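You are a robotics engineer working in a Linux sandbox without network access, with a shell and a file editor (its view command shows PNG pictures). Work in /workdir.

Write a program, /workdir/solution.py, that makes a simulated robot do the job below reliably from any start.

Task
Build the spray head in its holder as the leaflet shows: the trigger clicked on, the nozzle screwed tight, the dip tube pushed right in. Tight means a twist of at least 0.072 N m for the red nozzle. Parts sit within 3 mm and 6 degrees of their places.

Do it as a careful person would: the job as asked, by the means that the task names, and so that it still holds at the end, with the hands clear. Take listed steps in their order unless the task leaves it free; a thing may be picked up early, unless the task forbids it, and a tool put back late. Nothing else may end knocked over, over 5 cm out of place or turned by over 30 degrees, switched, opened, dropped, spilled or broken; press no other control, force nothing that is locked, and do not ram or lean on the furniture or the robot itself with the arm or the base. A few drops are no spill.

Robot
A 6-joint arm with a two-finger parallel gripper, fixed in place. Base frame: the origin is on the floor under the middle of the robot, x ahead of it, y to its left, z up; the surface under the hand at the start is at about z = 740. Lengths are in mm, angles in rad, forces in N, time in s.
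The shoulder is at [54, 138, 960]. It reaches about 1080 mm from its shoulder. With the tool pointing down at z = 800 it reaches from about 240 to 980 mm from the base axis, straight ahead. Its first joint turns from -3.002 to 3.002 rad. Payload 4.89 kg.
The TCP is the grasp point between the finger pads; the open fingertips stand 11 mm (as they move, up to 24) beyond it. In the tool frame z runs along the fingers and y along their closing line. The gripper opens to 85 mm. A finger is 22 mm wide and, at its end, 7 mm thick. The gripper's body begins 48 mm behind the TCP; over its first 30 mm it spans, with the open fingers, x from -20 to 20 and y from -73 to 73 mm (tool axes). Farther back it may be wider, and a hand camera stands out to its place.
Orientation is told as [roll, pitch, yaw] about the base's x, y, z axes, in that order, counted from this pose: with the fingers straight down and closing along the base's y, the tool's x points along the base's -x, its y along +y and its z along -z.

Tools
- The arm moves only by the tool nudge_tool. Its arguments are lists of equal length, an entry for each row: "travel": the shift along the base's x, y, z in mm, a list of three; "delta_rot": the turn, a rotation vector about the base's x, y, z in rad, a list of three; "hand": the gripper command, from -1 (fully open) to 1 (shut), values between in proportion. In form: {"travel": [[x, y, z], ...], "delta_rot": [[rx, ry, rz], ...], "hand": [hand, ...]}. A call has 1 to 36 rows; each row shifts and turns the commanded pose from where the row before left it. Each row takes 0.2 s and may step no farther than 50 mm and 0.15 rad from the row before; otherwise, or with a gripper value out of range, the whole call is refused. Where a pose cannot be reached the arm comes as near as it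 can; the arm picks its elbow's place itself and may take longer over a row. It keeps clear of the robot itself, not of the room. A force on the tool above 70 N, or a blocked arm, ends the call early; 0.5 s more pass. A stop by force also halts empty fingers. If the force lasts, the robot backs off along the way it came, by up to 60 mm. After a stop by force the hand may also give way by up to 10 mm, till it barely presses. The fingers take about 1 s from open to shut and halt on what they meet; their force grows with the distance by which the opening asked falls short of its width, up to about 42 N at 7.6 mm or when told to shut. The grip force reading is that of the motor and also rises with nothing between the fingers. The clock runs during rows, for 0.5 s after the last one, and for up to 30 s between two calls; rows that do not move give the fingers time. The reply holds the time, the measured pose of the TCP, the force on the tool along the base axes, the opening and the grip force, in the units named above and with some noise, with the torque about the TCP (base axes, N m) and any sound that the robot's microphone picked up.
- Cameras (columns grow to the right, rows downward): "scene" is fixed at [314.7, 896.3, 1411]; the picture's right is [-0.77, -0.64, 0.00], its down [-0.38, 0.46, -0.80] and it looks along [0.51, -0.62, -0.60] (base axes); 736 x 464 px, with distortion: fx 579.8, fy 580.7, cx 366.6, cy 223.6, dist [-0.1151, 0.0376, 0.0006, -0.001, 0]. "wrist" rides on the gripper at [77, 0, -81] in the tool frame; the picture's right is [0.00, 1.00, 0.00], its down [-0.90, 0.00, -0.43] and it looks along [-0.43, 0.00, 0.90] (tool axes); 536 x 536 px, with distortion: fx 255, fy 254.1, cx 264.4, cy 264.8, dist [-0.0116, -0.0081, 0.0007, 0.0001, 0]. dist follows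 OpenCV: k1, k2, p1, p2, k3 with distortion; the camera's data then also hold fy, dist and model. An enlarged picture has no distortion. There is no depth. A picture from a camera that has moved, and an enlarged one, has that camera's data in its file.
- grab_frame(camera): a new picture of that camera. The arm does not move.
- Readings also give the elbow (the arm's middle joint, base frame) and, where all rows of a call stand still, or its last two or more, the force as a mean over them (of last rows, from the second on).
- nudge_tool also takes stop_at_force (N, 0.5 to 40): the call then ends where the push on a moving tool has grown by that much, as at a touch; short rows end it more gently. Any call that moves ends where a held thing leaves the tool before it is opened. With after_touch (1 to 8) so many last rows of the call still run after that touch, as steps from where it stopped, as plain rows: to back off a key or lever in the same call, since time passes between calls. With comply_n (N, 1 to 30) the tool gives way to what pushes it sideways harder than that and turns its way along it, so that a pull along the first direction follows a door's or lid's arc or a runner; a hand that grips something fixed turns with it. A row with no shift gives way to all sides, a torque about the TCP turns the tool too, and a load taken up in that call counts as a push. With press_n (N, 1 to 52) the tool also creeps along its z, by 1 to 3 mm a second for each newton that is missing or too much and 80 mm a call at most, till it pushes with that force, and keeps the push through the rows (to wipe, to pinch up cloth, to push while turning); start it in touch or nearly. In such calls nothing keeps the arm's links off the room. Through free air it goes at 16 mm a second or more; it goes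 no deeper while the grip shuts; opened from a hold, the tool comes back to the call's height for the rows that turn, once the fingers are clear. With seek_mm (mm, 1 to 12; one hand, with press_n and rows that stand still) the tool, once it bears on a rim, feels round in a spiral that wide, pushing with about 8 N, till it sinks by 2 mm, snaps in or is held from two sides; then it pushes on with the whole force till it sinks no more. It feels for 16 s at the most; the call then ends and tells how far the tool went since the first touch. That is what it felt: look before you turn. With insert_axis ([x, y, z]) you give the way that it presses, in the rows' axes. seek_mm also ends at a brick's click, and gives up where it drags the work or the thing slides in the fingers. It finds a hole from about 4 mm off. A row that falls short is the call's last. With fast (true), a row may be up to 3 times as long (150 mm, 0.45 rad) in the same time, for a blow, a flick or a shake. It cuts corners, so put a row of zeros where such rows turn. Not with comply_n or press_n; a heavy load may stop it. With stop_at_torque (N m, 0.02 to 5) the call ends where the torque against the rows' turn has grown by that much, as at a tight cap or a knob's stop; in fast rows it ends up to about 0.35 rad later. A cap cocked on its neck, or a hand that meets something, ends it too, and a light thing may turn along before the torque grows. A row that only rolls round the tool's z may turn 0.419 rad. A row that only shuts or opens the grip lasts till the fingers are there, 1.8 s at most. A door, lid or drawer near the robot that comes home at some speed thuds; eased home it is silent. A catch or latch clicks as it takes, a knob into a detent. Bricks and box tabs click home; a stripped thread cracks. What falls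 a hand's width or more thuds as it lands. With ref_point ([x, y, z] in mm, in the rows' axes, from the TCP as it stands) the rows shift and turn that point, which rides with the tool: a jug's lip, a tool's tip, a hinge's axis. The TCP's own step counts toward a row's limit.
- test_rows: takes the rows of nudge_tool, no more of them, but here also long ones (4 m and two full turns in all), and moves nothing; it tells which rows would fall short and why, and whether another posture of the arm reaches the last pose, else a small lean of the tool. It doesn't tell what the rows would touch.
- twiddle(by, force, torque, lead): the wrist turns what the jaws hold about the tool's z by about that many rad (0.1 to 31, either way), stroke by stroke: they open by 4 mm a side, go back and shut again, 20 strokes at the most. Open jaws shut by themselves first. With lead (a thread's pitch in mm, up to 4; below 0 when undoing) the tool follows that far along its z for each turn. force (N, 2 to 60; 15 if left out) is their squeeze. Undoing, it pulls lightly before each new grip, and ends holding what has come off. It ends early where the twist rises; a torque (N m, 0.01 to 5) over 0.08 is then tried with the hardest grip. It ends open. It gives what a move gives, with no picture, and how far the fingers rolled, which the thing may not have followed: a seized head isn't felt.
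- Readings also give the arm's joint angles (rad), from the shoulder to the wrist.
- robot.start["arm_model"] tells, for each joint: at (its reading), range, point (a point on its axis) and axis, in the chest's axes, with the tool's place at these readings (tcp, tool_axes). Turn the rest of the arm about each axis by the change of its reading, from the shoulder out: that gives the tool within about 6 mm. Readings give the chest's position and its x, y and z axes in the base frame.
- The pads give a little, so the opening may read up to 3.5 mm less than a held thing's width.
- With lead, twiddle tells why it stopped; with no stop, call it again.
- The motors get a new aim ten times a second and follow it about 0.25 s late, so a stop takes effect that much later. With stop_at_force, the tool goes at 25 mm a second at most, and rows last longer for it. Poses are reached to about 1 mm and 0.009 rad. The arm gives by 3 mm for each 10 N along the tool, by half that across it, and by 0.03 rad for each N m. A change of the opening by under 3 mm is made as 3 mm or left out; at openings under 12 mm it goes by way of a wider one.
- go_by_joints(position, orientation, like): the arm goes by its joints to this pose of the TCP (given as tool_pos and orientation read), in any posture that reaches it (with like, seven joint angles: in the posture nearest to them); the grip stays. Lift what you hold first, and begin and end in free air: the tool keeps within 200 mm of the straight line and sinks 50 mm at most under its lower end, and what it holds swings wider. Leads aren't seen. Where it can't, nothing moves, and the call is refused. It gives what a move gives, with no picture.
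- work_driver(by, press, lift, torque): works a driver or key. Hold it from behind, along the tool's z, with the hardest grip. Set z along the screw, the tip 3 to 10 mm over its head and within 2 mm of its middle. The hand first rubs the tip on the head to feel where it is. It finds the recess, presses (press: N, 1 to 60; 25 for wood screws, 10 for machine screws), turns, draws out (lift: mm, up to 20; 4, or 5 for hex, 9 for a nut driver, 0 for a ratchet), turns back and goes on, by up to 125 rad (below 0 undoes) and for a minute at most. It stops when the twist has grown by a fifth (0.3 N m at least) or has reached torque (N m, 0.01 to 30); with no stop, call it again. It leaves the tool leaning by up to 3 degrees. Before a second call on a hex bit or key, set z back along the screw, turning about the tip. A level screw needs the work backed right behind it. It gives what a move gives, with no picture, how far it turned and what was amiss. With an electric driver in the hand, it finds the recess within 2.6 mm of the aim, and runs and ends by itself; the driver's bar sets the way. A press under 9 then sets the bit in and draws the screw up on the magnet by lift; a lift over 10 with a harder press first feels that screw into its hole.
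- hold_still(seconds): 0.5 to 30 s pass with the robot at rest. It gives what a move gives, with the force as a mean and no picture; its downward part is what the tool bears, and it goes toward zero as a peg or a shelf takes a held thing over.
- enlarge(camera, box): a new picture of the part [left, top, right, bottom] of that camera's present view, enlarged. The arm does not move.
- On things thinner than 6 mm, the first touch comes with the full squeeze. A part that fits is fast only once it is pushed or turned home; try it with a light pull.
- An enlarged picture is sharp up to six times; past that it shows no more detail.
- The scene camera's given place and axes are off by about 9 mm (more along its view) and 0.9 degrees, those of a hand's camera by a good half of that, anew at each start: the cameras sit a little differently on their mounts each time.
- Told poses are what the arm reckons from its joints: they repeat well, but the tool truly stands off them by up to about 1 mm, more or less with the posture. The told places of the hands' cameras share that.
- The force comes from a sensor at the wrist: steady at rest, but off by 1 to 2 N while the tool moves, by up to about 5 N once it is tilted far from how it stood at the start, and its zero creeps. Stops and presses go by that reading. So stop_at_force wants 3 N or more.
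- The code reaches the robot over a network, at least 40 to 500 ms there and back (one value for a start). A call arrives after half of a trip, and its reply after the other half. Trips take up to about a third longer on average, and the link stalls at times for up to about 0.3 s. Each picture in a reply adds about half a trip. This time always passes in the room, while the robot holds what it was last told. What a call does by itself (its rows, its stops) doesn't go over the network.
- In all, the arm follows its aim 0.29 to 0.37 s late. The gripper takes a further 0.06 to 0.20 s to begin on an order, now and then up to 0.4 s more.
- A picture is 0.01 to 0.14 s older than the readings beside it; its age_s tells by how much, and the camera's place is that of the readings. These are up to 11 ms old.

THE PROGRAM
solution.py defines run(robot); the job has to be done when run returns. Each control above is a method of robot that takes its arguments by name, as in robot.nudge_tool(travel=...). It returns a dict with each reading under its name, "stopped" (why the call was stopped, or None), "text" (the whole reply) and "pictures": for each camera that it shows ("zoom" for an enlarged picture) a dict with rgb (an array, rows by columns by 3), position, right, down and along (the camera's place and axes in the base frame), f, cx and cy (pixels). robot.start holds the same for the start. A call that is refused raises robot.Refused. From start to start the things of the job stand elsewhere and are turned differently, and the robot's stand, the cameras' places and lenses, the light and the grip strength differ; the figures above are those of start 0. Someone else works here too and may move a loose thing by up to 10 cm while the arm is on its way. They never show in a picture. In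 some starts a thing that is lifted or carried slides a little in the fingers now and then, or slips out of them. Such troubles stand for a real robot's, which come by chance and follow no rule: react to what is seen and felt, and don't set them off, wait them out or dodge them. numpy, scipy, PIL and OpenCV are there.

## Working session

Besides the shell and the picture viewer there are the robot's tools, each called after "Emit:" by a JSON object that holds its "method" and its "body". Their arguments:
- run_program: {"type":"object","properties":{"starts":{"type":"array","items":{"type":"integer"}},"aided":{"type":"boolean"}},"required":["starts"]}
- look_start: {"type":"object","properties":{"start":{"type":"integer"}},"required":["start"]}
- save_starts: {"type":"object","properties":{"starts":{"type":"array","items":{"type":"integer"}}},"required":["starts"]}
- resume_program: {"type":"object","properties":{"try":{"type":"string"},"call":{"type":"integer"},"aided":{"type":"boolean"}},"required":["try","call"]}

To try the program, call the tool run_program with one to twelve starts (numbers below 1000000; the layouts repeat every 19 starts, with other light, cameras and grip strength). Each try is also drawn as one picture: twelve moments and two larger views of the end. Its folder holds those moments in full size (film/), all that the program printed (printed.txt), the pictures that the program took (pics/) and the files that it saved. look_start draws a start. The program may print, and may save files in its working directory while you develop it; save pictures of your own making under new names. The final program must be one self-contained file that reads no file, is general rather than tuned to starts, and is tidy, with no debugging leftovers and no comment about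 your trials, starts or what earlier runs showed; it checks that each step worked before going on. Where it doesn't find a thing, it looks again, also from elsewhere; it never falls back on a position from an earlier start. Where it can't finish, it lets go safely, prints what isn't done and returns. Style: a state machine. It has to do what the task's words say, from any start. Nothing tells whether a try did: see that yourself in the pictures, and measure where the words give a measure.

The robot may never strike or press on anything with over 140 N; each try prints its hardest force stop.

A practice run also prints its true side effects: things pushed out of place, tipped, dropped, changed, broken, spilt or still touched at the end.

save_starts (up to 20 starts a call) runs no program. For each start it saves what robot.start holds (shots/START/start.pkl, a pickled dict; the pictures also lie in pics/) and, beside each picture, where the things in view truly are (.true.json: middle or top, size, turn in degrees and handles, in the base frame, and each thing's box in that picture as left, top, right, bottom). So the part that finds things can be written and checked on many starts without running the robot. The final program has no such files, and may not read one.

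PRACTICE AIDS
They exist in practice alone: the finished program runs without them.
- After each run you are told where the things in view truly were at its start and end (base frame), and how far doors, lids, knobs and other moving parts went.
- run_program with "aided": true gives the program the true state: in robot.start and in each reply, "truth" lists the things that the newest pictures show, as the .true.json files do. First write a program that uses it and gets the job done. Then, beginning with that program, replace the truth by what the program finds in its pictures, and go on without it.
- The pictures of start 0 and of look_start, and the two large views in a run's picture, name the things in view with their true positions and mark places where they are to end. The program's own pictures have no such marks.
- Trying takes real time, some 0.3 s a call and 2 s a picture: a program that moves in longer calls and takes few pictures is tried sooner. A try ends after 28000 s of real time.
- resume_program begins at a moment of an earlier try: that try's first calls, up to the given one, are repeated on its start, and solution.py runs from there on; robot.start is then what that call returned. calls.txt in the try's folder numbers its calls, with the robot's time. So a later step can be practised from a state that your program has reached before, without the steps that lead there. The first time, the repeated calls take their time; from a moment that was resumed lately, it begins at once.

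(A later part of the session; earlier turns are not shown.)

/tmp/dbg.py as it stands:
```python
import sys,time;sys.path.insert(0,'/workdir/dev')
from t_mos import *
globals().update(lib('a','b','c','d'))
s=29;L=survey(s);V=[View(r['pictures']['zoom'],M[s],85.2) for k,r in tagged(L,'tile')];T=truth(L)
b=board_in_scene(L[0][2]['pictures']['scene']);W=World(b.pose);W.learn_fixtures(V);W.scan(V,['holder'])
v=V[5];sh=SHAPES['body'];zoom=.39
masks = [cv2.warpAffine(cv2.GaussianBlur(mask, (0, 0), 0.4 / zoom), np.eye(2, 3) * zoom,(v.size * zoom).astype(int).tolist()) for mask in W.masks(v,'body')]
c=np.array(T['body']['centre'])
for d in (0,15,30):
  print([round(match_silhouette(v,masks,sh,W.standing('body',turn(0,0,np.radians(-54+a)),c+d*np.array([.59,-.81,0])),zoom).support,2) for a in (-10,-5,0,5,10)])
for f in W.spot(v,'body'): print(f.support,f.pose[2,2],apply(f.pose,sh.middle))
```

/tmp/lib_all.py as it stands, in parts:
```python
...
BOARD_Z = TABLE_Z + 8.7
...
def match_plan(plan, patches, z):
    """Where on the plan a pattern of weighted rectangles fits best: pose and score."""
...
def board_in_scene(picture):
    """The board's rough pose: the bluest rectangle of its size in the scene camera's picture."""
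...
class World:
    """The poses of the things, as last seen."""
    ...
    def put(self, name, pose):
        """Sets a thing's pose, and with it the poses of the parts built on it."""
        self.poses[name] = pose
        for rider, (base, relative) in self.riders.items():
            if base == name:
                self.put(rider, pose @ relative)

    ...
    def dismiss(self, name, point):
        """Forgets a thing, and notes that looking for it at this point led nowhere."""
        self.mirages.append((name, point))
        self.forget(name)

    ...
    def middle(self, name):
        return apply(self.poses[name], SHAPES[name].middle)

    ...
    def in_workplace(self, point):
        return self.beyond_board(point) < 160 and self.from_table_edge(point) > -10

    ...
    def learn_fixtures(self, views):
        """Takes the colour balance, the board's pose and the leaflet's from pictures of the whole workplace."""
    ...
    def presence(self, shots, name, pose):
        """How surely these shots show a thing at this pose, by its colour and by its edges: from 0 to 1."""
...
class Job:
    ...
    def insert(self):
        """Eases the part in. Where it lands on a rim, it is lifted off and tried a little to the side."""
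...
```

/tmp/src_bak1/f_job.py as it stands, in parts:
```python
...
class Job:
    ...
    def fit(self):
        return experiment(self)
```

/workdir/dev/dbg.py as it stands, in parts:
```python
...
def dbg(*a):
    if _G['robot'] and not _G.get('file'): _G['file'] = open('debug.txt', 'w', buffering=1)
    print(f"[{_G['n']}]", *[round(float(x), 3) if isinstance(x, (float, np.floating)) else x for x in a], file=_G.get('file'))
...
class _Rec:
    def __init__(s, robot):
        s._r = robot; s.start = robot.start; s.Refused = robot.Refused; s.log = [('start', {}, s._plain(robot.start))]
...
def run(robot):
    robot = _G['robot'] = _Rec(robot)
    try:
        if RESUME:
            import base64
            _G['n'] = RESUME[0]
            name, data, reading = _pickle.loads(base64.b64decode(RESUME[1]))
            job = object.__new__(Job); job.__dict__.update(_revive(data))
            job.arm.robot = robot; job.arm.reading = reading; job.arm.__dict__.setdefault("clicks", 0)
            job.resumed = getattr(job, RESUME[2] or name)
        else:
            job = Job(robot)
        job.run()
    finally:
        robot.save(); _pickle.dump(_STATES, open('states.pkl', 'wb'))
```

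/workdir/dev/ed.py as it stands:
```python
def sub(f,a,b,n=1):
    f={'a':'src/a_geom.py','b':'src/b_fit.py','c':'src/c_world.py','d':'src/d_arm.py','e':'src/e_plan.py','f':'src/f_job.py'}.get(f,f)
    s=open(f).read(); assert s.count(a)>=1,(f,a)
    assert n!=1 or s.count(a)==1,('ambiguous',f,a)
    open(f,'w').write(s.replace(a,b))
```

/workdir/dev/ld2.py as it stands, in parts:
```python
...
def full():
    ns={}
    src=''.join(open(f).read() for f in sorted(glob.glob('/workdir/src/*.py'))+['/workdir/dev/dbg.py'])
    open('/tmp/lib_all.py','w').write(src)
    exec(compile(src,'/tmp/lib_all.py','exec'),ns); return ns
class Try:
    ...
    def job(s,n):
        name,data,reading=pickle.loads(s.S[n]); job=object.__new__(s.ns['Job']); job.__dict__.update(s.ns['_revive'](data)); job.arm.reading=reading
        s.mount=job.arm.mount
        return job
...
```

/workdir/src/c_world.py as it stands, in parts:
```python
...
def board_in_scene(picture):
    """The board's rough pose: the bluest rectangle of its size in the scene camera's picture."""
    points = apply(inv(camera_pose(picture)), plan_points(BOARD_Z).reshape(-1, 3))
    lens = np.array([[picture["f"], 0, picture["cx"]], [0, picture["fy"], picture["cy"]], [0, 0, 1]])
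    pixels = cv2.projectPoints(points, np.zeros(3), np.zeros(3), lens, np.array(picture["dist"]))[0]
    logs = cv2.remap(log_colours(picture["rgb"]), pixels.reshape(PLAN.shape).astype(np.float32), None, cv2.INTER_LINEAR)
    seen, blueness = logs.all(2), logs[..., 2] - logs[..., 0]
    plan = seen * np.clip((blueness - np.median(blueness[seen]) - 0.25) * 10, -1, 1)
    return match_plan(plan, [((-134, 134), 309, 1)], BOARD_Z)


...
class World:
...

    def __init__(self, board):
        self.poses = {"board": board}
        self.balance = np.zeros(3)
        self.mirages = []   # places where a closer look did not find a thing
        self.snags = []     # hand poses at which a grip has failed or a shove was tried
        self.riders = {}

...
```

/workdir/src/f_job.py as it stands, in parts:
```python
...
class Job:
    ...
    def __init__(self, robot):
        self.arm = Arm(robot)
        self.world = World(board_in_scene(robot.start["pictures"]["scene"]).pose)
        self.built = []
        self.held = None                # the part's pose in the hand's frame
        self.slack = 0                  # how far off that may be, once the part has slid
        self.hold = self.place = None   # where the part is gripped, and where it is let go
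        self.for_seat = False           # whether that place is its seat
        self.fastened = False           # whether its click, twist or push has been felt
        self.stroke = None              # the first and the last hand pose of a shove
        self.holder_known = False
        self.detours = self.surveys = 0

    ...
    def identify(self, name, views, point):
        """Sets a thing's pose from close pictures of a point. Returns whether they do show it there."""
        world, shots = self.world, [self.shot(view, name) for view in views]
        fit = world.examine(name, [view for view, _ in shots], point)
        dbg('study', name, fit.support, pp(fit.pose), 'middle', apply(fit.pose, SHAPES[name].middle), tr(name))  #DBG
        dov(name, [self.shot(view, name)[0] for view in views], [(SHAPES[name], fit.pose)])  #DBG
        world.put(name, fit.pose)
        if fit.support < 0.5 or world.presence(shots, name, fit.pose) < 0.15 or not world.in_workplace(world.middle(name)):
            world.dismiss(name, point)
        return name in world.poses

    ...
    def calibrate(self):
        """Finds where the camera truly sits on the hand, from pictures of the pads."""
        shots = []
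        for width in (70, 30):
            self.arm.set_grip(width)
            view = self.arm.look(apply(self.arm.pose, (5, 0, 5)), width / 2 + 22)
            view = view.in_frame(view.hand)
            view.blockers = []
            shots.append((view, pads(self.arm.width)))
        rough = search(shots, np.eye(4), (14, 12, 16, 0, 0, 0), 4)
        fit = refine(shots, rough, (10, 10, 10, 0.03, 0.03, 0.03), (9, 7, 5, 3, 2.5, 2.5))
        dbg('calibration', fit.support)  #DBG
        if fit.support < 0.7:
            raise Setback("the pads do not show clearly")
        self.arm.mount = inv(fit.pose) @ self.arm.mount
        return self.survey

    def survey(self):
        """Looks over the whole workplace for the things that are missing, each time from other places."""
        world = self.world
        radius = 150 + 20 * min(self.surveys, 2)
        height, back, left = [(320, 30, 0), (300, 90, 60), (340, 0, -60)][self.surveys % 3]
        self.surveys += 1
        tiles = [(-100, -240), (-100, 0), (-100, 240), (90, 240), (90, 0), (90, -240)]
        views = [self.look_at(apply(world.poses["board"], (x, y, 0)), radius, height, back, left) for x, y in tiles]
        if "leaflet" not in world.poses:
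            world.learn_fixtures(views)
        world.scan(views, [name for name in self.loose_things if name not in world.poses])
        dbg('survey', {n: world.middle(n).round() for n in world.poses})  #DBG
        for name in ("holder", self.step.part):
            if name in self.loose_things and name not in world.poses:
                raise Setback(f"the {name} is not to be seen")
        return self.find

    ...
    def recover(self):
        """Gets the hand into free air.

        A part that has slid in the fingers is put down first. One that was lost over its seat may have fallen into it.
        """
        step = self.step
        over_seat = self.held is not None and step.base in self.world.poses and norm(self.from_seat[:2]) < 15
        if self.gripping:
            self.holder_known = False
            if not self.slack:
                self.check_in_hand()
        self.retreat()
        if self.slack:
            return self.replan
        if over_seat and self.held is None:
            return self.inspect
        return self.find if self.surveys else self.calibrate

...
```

```bash
cd /workdir; cat > /tmp/e5.py <<'EOF'
import sys; sys.path.insert(0,'dev')
from ed import sub
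sub('c','''    """The board's rough pose: the bluest rectangle of its size in the scene camera's picture."""''','''    """The board's rough pose: a blue rectangle of its size in the scene camera's picture, less green than the arm."""''')
sub('c','''    seen, blueness = logs.all(2), logs[..., 2] - logs[..., 0]
    plan = seen * np.clip((blueness - np.median(blueness[seen]) - 0.25) * 10, -1, 1)
    return match_plan(plan, [((-134, 134), 309, 1)], BOARD_Z)
''','''    seen, tints = logs.all(2), logs @ np.array([(-1, 0, 1), (-0.5, 1, -0.5)]).T
    blueness, greenness = (tints - np.median(tints[seen], 0)).transpose(2, 0, 1)
    plan = seen * np.minimum(10 * (blueness - 0.25), 0.5 - 40 * greenness).clip(-1, 1)
    return match_plan(plan, [((-134, 134), 309, 1)], BOARD_Z)
''')
sub('c','''    def __init__(self, board):
        self.poses = {"board": board}
''','''    def __init__(self):
        self.poses = {}
''')
sub('f','''World(board_in_scene(robot.start["pictures"]["scene"]).pose)''','''World()''')
sub('f','''        self.holder_known = False
        self.detours = self.surveys = 0''','''        self.board_known = self.holder_known = False
        self.detours = self.surveys = 0''')
sub('f','''        self.arm.mount = inv(fit.pose) @ self.arm.mount
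        return self.survey
''','''        self.arm.mount = inv(fit.pose) @ self.arm.mount
        return self.find_board

    def find_board(self):
        self.world.put("board", board_in_scene(self.arm.robot.grab_frame(camera="scene")["pictures"]["scene"]).pose)
        return self.survey
''')
sub('f','''        if "leaflet" not in world.poses:
            world.learn_fixtures(views)
''','''        if not self.board_known:
            world.learn_fixtures(views)
            self.board_known = True
''')
sub('f','''        return self.find if self.surveys else self.calibrate''','''        return self.find if self.board_known else self.calibrate''')
sub('f','''        if fit.support < 0.5 or world.presence(shots, name, fit.pose) < 0.15 or not world.in_workplace(world.middle(name)):
            world.dismiss(name, point)''','''        shown = fit.support > 0.5 and world.presence(shots, name, fit.pose) > 0.15
        if not (shown and world.in_workplace(world.middle(name))):
            world.dismiss(name, point)''')
sub('dev/dbg.py','''job.arm.__dict__.setdefault("clicks", 0)''','''job.arm.__dict__.setdefault("clicks", 0); job.__dict__.setdefault("board_known", True)''')
EOF
python3 /tmp/e5.py; python3 dev/t_scene.py; grep -h "base\|study holder\|confirm holder\|STATE.*tube\|insert\|lay " runs/042_start221/debug.txt | cut -c1-150
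```

```text
171 {2: ([720.0, 320.0], 0.0), 1: ([620.0, 270.0], 0.0), 3: ([570.0, 320.0], 0.0), 4: ([620.0, 370.0], 0.0), 5: ([565.0, 317.0], 0.0), 6: ([613.0, 321.0], 0.0), 7: ([770.0, 420.0], 0.0), 8: ([670.0, 320.0], 0.0), 9: ([670.0, 320.0], 0.0), 10: ([570.0, 320.0], 0.0), 11: ([612.0, 272.0], -1.0), 12: ([720.0, 320.0], 0.0), 13: ([570.0, 370.0], 0.0), 14: ([720.0, 370.0], 0.0), 15: ([618.0, 354.0], -1.0), 16: ([623.0, 257.0], -3.0), 17: ([720.0, 370.0], 0.0), 18: ([620.0, 320.0], 0.0), 0: ([720.0, 370.0], 0.0)}
median [85.   14.42  0.    0.67]
[[205.    52.5   -1.     0.66]
 [113.    43.86   0.     0.63]
 [ 88.    43.86   0.     0.75]
 [ 57.    42.8    0.     0.7 ]
 [127.    39.85   0.     0.68]
 [102.    39.6    0.     0.69]
 [ 80.    38.47   0.     0.42]
 [ 83.    37.95   2.     0.58]
 [ 23.    34.53   0.     0.51]
 [115.    33.11   0.     0.71]
 [  8.    32.98   0.     0.73]
 [ 45.    32.25   0.     0.7 ]]
[[  80.     38.47    0.      0.42]
 [ 220.     14.56   -1.      0.43]
 [  10.     32.25    0.      0.47]
 [1003.     27.2     1.      0.47]
 [ 129.      8.25   -1.      0.48]
 [1008.     18.97    0.      0.49]
 [1018.      7.21   -1.      0.51]
 [  23.     34.53    0.      0.51]]
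[24] study holder 0.795 [712.12 326.84 748.7 ] x->27.4 z[0. 0. 1.] middle [712.12 326.84 771.6 ] 
[44] confirm holder False 0.71 [0.76 1.08 0.  ] 0.001
[47] confirm holder False 0.78 [-0.21 -0.35 -0.  ] 0.001
[48] STATE insert body t=92 cpu=28
[52] insert 0.4 0 0 out 5.211 [-0.5 -0.6  1.2]
[58] insert 1.2 0 0 out 5.209 [ 0.  -0.9  1.5]
[64] insert -0.4 0 0 out -0.423 [-0.2 -0.9  1.3]
[73] base 0.746 [-0.41 -0.61  0.  ] -0.004
[94] STATE insert spring t=165 cpu=36
[96] insert 0 0 0 out 17.445 [-0.3  0.1  0.3]
[105] base 0.586 [ 0.04  0.15 -0.  ] -0.003
[126] STATE insert piston t=216 cpu=43
[129] insert 0 0 0 out -1.018 [ 0.  -0.6  1.4]
[138] base 0.707 [ 0.06 -0.08 -0.  ] 0.002
[221] STATE insert trigger t=406 cpu=78
[224] insert 0 0 0 out 0.893 [-0.4 -0.6  1.1]
[241] base 0.805 [ 0.25 -0.07  0.  ] -0.004
[262] STATE insert pin t=469 cpu=84
[265] insert 0 0 0 out -0.714 [ 0.1 -0.3  0.7]
[274] base 0.547 [-0.15 -0.33  0.  ] 0.004
[345] STATE insert nozzle t=606 cpu=105
[348] insert 0 0 0 out 4.886 [-2.5 -1.4  1. ]
[358] base 0.532 [-0.36  0.33  0.  ] 0.02
[358] STATE find tube t=684 cpu=107
[365] STATE plan tube t=692 cpu=114
[365] STATE pick tube t=692 cpu=115
[373] STATE carry tube t=712 cpu=115
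[380] confirm holder False 0.88 [ 0.35 -0.02 -0.  ] 0.009
[381] STATE lay_tube tube t=724 cpu=116
[384] lay 0 0.0 [-0.1 -0.2 -0.5]
[384] STATE insert tube t=730 cpu=116
[388] insert 0 0 0 out 13.187 [ 1.5 -0.2  0. ]
[395] insert 0 -0.7 0 out 17.925 [ 0.4 -0.1  0.2]
[402] insert 0 0.7 0 out 18.185 [ 1.6  0.8 -0.3]
[408] insert 1 0 0 out 5.433 [-0.3 -0.3 -0.6]
[408] STATE push_tube tube t=766 cpu=119
[415] STATE release tube t=773 cpu=119
[417] STATE inspect tube t=776 cpu=119
[424] base 0.64 [0.2  0.53 0.  ] -0.007
[430] base 0.769 [4.18 2.21 0.  ] 0.001
```

```bash
cd /workdir; sed -n '/STATE find tube/,$p' runs/042_start221/debug.txt | cut -c1-200; grep -h "STATE insert tube" -A14 runs/0[34]*/debug.txt | grep "^\[[0-9]*\] insert" | awk '{print $3,$4,$7}' | sort | awk '{k=$1" "$2" "($3<7.5?"in":"out"); c[k]++} END{for(k in c) print k,c[k]}' | sort
```

```text
[358] STATE find tube t=684 cpu=107
[365]   examine ['0.41(0.87/0.0/1)', '-0.29(0.48/0.0/-1)', '0.40(0.88/0.0/1)', '0.38(0.87/0.0/1)']
[365] study tube 0.872 [536.87 119.11 749.56] x->-59.2 z[0.989 0.141 0.043] middle [612.04 129.81 752.79] 
[365] STATE plan tube t=692 cpu=114
[365] plan True 4 2.306 15 [598.31 127.86 772.99] x->-171.9 z[ 0.042  0.006 -0.999] 6.907 [-20.77  -0.    63.  ] x->35.7 z[1. 0. 0.]
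[365] STATE pick tube t=692 cpu=115
[368] confirm tube False 0.89 [ 0.03  0.37 -0.  ] 0.0
[368] line up [ 0.02  0.38 -0.  ] [ 0. -0.  0.]
[372] gripped 6.0 of 6 short 0.0 standoff 15 [ 0.  -0.3 -0.1] [0.03, 0.01, 0.0]
[373] STATE carry tube t=712 cpu=115
[375] in hand tube 0.68 [ 0.32 -0.04 -0.  ] [0. 0. 0.]
[375] in hand tube 0.74 [ 0.91 -0.03 -0.1 ] [ 0.   -0.01 -0.  ]
[379] in hand tube 0.69 [ 0.01 -0.    0.  ] [ 0. -0. -0.]
[379] in hand tube 0.72 [-0.2   0.06  0.87] [ 0.01 -0.01 -0.  ]
[380] confirm holder False 0.88 [ 0.35 -0.02 -0.  ] 0.009
[380] line up [0.24 0.39 1.02] [-0.    0.01  0.01]
[381] STATE lay_tube tube t=724 cpu=116
[384] lay 0 0.0 [-0.1 -0.2 -0.5]
[384] STATE insert tube t=730 cpu=116
[386]   stopped: stopped in row 11: the force on the tool changed by as much as was asked; the commanded pose now lies on the row's line, as far along as the tool got
[388] insert 0 0 0 out 13.187 [ 1.5 -0.2  0. ]
[391] in hand tube 0.7 [ 0.16 -0.1   0.  ] [-0.  0.  0.]
[391] in hand tube 0.64 [-0.02  0.07 -0.02] [-0.  0. -0.]
[393]   stopped: stopped in row 17: the force on the tool changed by as much as was asked; the commanded pose now lies on the row's line, as far along as the tool got
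[395] insert 0 -0.7 0 out 17.925 [ 0.4 -0.1  0.2]
[398] in hand tube 0.67 [ 0.03 -0.02  0.  ] [-0.  0.  0.]
[398] in hand tube 0.62 [-0.69  0.14  0.59] [ 0.01 -0.   -0.  ]
[400]   stopped: stopped in row 16: the force on the tool changed by as much as was asked; the commanded pose now lies on the row's line, as far along as the tool got
[402] insert 0 0.7 0 out 18.185 [ 1.6  0.8 -0.3]
[405] in hand tube 0.65 [-0.01 -0.02  0.  ] [-0.  0.  0.]
[405] in hand tube 0.57 [-0.74  0.18  0.41] [ 0. -0. -0.]
[408] insert 1 0 0 out 5.433 [-0.3 -0.3 -0.6]
[408] STATE push_tube tube t=766 cpu=119
[409] press [-0.7 -0.5  0.1] 0.144 [-0.4  0.2 -0.2] [-0.01, -0.07, -0.01] 6.0
[410] press [-0.7 -0.5  0.1] 0.14 [-0.3  0.  -0.6] [0.0, -0.04, 0.0] 6.0
[411] press [-1.  -0.6  0.4] 2.999 [ 2.3  1.2 -0.6] [0.03, -0.06, -0.01] 6.0
[412] press [-1.  -1.   0.1] 6.558 [4.9 3.9 0. ] [0.08, -0.11, 0.01] 6.0
[413] press [-1.2 -1.1  0. ] 6.823 [ 5.2  3.9 -0.2] [0.06, -0.06, 0.01] 6.0
[414] press [-1.7 -0.9  1.3] 8.23 [7.  3.5 0.2] [0.1, -0.18, -0.01] 6.0
[415] STATE release tube t=773 cpu=119
[417] STATE inspect tube t=776 cpu=119
[424] base 0.64 [0.2  0.53 0.  ] -0.007
[424] AFTER tube 0.886 0.785 [-0.14 -0.02] [5.26] 0.005 True  
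[430] base 0.769 [4.18 2.21 0.  ] 0.001
[430] AFTER tube 0.914 0.822 [ 0.16 -0.1 ] [0.91] 0.005 True  
[430] STATE find  t=794 cpu=123
[430] STATE finish  t=794 cpu=123
[434] FINAL body 0.775 0.641 
[434] FINAL trigger 0.855 0.66 
[434] FINAL nozzle 0.833 0.756 
[434] FINAL  
0 -0.7 out 3
0 0 in 46
0 0 out 3
0 0.7 out 3
1 0 in 1
1 0 out 2
```

```bash
cd /workdir; for f in $(grep -l "STATE insert tube" runs/0[234]*/debug.txt); do n=$(sed -n '/STATE insert tube/,$p' $f | grep -c "^\[[0-9]*\] insert"); if [ $n -gt 1 ]; then echo == $f; sed -n '/STATE plan tube/,$p' $f | grep "plan True\|\] insert\|\] lay\|AFTER\|base\|setback" | cut -c1-170; fi; done; grep -h "AFTER tube" runs/0[34]*/debug.txt | sed 's/.*\] \[/[/; s/TRUE.*//' | awk '{print $1}' | tr -d '[]' | sort -n | tr '\n' ' '
```

```text
== runs/023_start51/debug.txt
[422] plan True 1 6.283 15 [438.55 354.02 773.49] x->-78.6 z[ 0.006 -0.027 -1.   ] 6.416 [-20.77   0.    49.  ] x->151.2 z[ 1. -0.  0.]
[441] lay 0 0.0 [-0.4  0.2  1.2]
[443] insert 0 0 0.0 out 2.538 [-0.7 -0.4 -0.1]
[458] base 0.888 [-0.01 -0.04  0.  ] 0.002
[458] AFTER tube 0.674 0.513 [-0.2  -0.43] [13.35] 0.01 True TRUE [573.0, 290.0, 789.0] yaw -95.0 tilt 0 TRUE [582.0, 391.0, 809.0] yaw -94.0 tilt 0
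[464] base 0.877 [0.08 0.08 0.  ] 0.001
[464] AFTER tube 0.628 0.511 [-0.22 -0.49] [16.69] 0.011 True TRUE [573.0, 290.0, 789.0] yaw -95.0 tilt 0 TRUE [582.0, 391.0, 809.0] yaw -94.0 tilt 0
[464] setback: the tube is not home
[464] plan True 1 6.413 15 [575.98 317.59 810.67] x->-95.2 z[ 0.     0.004 -1.   ] 6.416 [-20.77   0.    49.  ] x->130.4 z[ 1. -0.  0.]
[486] lay 0 0.5 [ 0.1  0.5 -0.2]
[490] insert 0 0 0.0 out 3.255 [-0.1 -0.6  1.9]
[505] base 0.886 [0.36 0.11 0.  ] 0.004
[505] AFTER tube 0.906 0.742 [-0.49  0.16] [-0.42] 0.004 True TRUE [574.0, 291.0, 789.0] yaw -95.0 tilt 0 TRUE [582.0, 392.0, 809.0] yaw -95.0 tilt 0
== runs/028_start91/debug.txt
[550] plan True 3 6.28 15 [571.54 259.01 775.01] x->120.1 z[-0.015  0.025 -1.   ] 6.371 [-20.77   0.    56.  ] x->147.4 z[ 1. -0.  0.]
[566] setback: the tube is not held as planned
[576] setback: the part has left the fingers
[585] plan True 1 6.93 15 [661.82 550.85 775.45] x->-147.7 z[-0.018 -0.011 -1.   ] 6.377 [-20.77   0.    49.  ] x->81.5 z[ 1. -0. -0.]
[604] lay 0 0.0 [-2.6 -0.8  1.2]
[608] insert 0 0 11.046 out 13.659 [-3.2 -2.7  2.4]
[615] insert 0 0.7 22.512 out 24.963 [-5.  -0.5  2.5]
[622] insert 0 -0.7 25.396 out 27.891 [-1.6 -0.9  4. ]
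[629] insert 1 0 25.997 out 28.592 [-3.4  1.9  6.3]
[636] insert -1 0 26.094 out 28.697 [-2.5  0.8  4.1]
[643] insert 0 1.4 27.106 out 29.602 [-6.  -0.1  7.7]
[650] insert 0 -1.4 11.686 out 14.355 [ 1.4 -2.   6.1]
[657] insert 1.8 0.4 25.29 out 27.975 [-2.  -1.4 -1.1]
[662] insert -1.8 -0.4 0.0 out 3.109 [ 1.  -1.  -1.5]
[677] base 0.877 [ 1.7  -0.58  0.  ] 0.007
[677] AFTER tube 0.881 0.75 [-1.34 -0.58] [0.18] 0.011 True TRUE [640.0, 305.0, 789.0] yaw -91.0 tilt 67 TRUE [641.0, 406.0, 809.0] yaw -90.0 tilt 0
== runs/029_start91/debug.txt
[320] plan True 3 6.29 15 [570.85 258.69 775.24] x->120.0 z[-0.013  0.022 -1.   ] 6.371 [-20.77   0.    56.  ] x->77.2 z[ 1. -0. -0.]
[331] setback: the part has left the fingers
[363] plan True 1 6.618 15 [560.29 359.54 774.95] x->-119.9 z[-0.01  -0.018 -1.   ] 6.376 [-20.77   0.    49.  ] x->77.2 z[ 1. -0. -0.]
[387] lay 0 1.1 [-2.2 -1.7  1.5]
[391] insert 0 0 10.492 out 13.164 [-3.2 -3.3  3. ]
[398] insert 0 -0.7 10.599 out 13.281 [-0.7 -1.2  2.3]
[405] insert 0 0.7 19.705 out 22.282 [-2.6  0.6  5.2]
[412] insert 1 0 25.896 out 28.545 [-2.5 -1.5 -0.9]
[417] insert -1 0 0.0 out 2.759 [ 0.2 -1.  -1.1]
[433] base 0.862 [0.98 0.05 0.  ] 0.005
[433] AFTER tube 0.865 0.753 [-1.44 -0.37] [-0.12] 0.008 True TRUE [639.0, 306.0, 789.0] yaw -91.0 tilt 45 TRUE [640.0, 407.0, 809.0] yaw -90.0 tilt 0
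== runs/035_start118/debug.txt
[314] setback: the part has left the fingers
[348] plan True 1 6.89 15 [628.17 514.49 773.95] x->-150.0 z[-0.026 -0.015 -1.   ] 6.013 [-20.77  -0.    49.  ] x->115.8 z[1. 0. 0.]
[356] setback: the part has left the fingers
[365] plan True 1 6.897 15 [629.96 519.36 773.85] x->-149.7 z[-0.025 -0.014 -1.   ] 6.013 [-20.77  -0.    49.  ] x->115.8 z[1. 0. 0.]
[379] setback: the part has left the fingers
[388] plan True 1 6.611 15 [631.55 481.57 773.8 ] x->174.4 z[-0.027  0.003 -1.   ] 6.013 [-20.77  -0.    49.  ] x->115.8 z[1. 0. 0.]
[407] lay 0 0.0 [ 0.2 -0.9 -0.1]
[411] insert 0 0 0 out 13.471 [ 0.8  0.5 -0.5]
[418] insert 0 -0.7 0 out 13.394 [0.5 1.3 0.4]
[425] insert 0 0.7 0 out 13.36 [0.5 0.3 0.4]
[432] insert 1 0 0 out 13.169 [0.5 1.2 0.5]
[439] insert -1 0 0 out 13.273 [0.2 2.6 0.2]
[446] insert 0 -1.4 0 out 12.805 [0.4 3.5 0.1]
[453] insert 0 1.4 0 out 13.124 [0.8 2.  0.9]
[460] insert 1.8 0.4 0 out 2.587 [1.8 0.6 0.6]
[479] base 0.887 [-0.19 -0.49 -0.  ] 0.001
[479] AFTER tube 0.945 0.811 [0.47 0.76] [0.4] 0.004 True TRUE [621.0, 390.0, 789.0] yaw 89.0 tilt 0 TRUE [619.0, 289.0, 809.0] yaw 89.0 tilt 0
== runs/040_start125/debug.txt
[411] plan True 1 6.369 15 [505.47 188.67 773.85] x->-108.8 z[-0.008 -0.024 -1.   ] 6.439 [-20.77   0.    49.  ] x->133.5 z[ 1. -0.  0.]
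[430] lay 0 0.0 [0.4 0.2 0.1]
[434] insert 0 0 0 out 14.41 [-0.3 -1.  -0.2]
[441] insert 0 -0.7 0 out 13.195 [-0.9 -2.8  0.2]
[448] insert 0 0.7 0 out 13.478 [-0.8 -0.8  0.5]
[455] insert 1 0 0 out 13.104 [ 0.2 -0.2 -0.6]
[462] insert -1 0 0 out 13.326 [-0.5 -0.5 -0.2]
[469] insert 0 -1.4 0 out 12.715 [-0.8 -3.   0.1]
[476] insert 0 1.4 0 out 12.939 [-1.6 -2.6  1.7]
[482] insert 1.8 0.4 0 out 2.938 [-0.9 -0.9  2.1]
[501] base 0.899 [ 0.21 -0.02  0.  ] 0.006
[501] AFTER tube 0.863 0.756 [0.47 0.1 ] [0.35] 0.003 True TRUE [625.0, 217.0, 789.0] yaw -106.0 tilt 0 TRUE [652.0, 315.0, 809.0] yaw -106.0 tilt 0
== runs/042_start221/debug.txt
[365] plan True 4 2.306 15 [598.31 127.86 772.99] x->-171.9 z[ 0.042  0.006 -0.999] 6.907 [-20.77  -0.    63.  ] x->35.7 z[1. 0. 0.]
[384] lay 0 0.0 [-0.1 -0.2 -0.5]
[388] insert 0 0 0 out 13.187 [ 1.5 -0.2  0. ]
[395] insert 0 -0.7 0 out 17.925 [ 0.4 -0.1  0.2]
[402] insert 0 0.7 0 out 18.185 [ 1.6  0.8 -0.3]
[408] insert 1 0 0 out 5.433 [-0.3 -0.3 -0.6]
[424] base 0.64 [0.2  0.53 0.  ] -0.007
[424] AFTER tube 0.886 0.785 [-0.14 -0.02] [5.26] 0.005 True  
[430] base 0.769 [4.18 2.21 0.  ] 0.001
[430] AFTER tube 0.914 0.822 [ 0.16 -0.1 ] [0.91] 0.005 True  
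-0.57 -0.51 -0.41 -0.41 -0.36 -0.36 -0.32 -0.26 -0.25 -0.25 -0.24 -0.24 -0.22 -0.2 -0.17 -0.17 -0.17 -0.15 -0.14 -0.06 -0.01 -0. 0.01 0.02 0.06 0.07 0.08 0.11 0.12 0.13 0.14 0.17 0.17 0.18 0.19 0.23 0.24 0.25 0.27 0.33 0.35 0.4 0.47 0.48 0.51 0.53 0.6 0.66 0.71 0.91 5.26 
```

```bash
cd /workdir; ls; wc -l src/*.py solution.py; ls runs | tail -30
```

```text
data
dev
final_v1.py
mont.py
pics
runs
shots
solution.py
src
start0
   253 src/a_geom.py
   260 src/b_fit.py
   344 src/c_world.py
   159 src/d_arm.py
   287 src/e_plan.py
   576 src/f_job.py
  1955 solution.py
  3834 total
035_start122
036_start114
037_start123
037_start124
037_start125
037_start126
037_start127
037_start128
037_start129
037_start130
037_start131
037_start132
037_start133
037_start134
038_start131
039_start112
040_start125
041_start130
042_start212
042_start213
042_start214
042_start215
042_start216
042_start217
042_start218
042_start219
042_start220
042_start221
042_start222
042_start223
```

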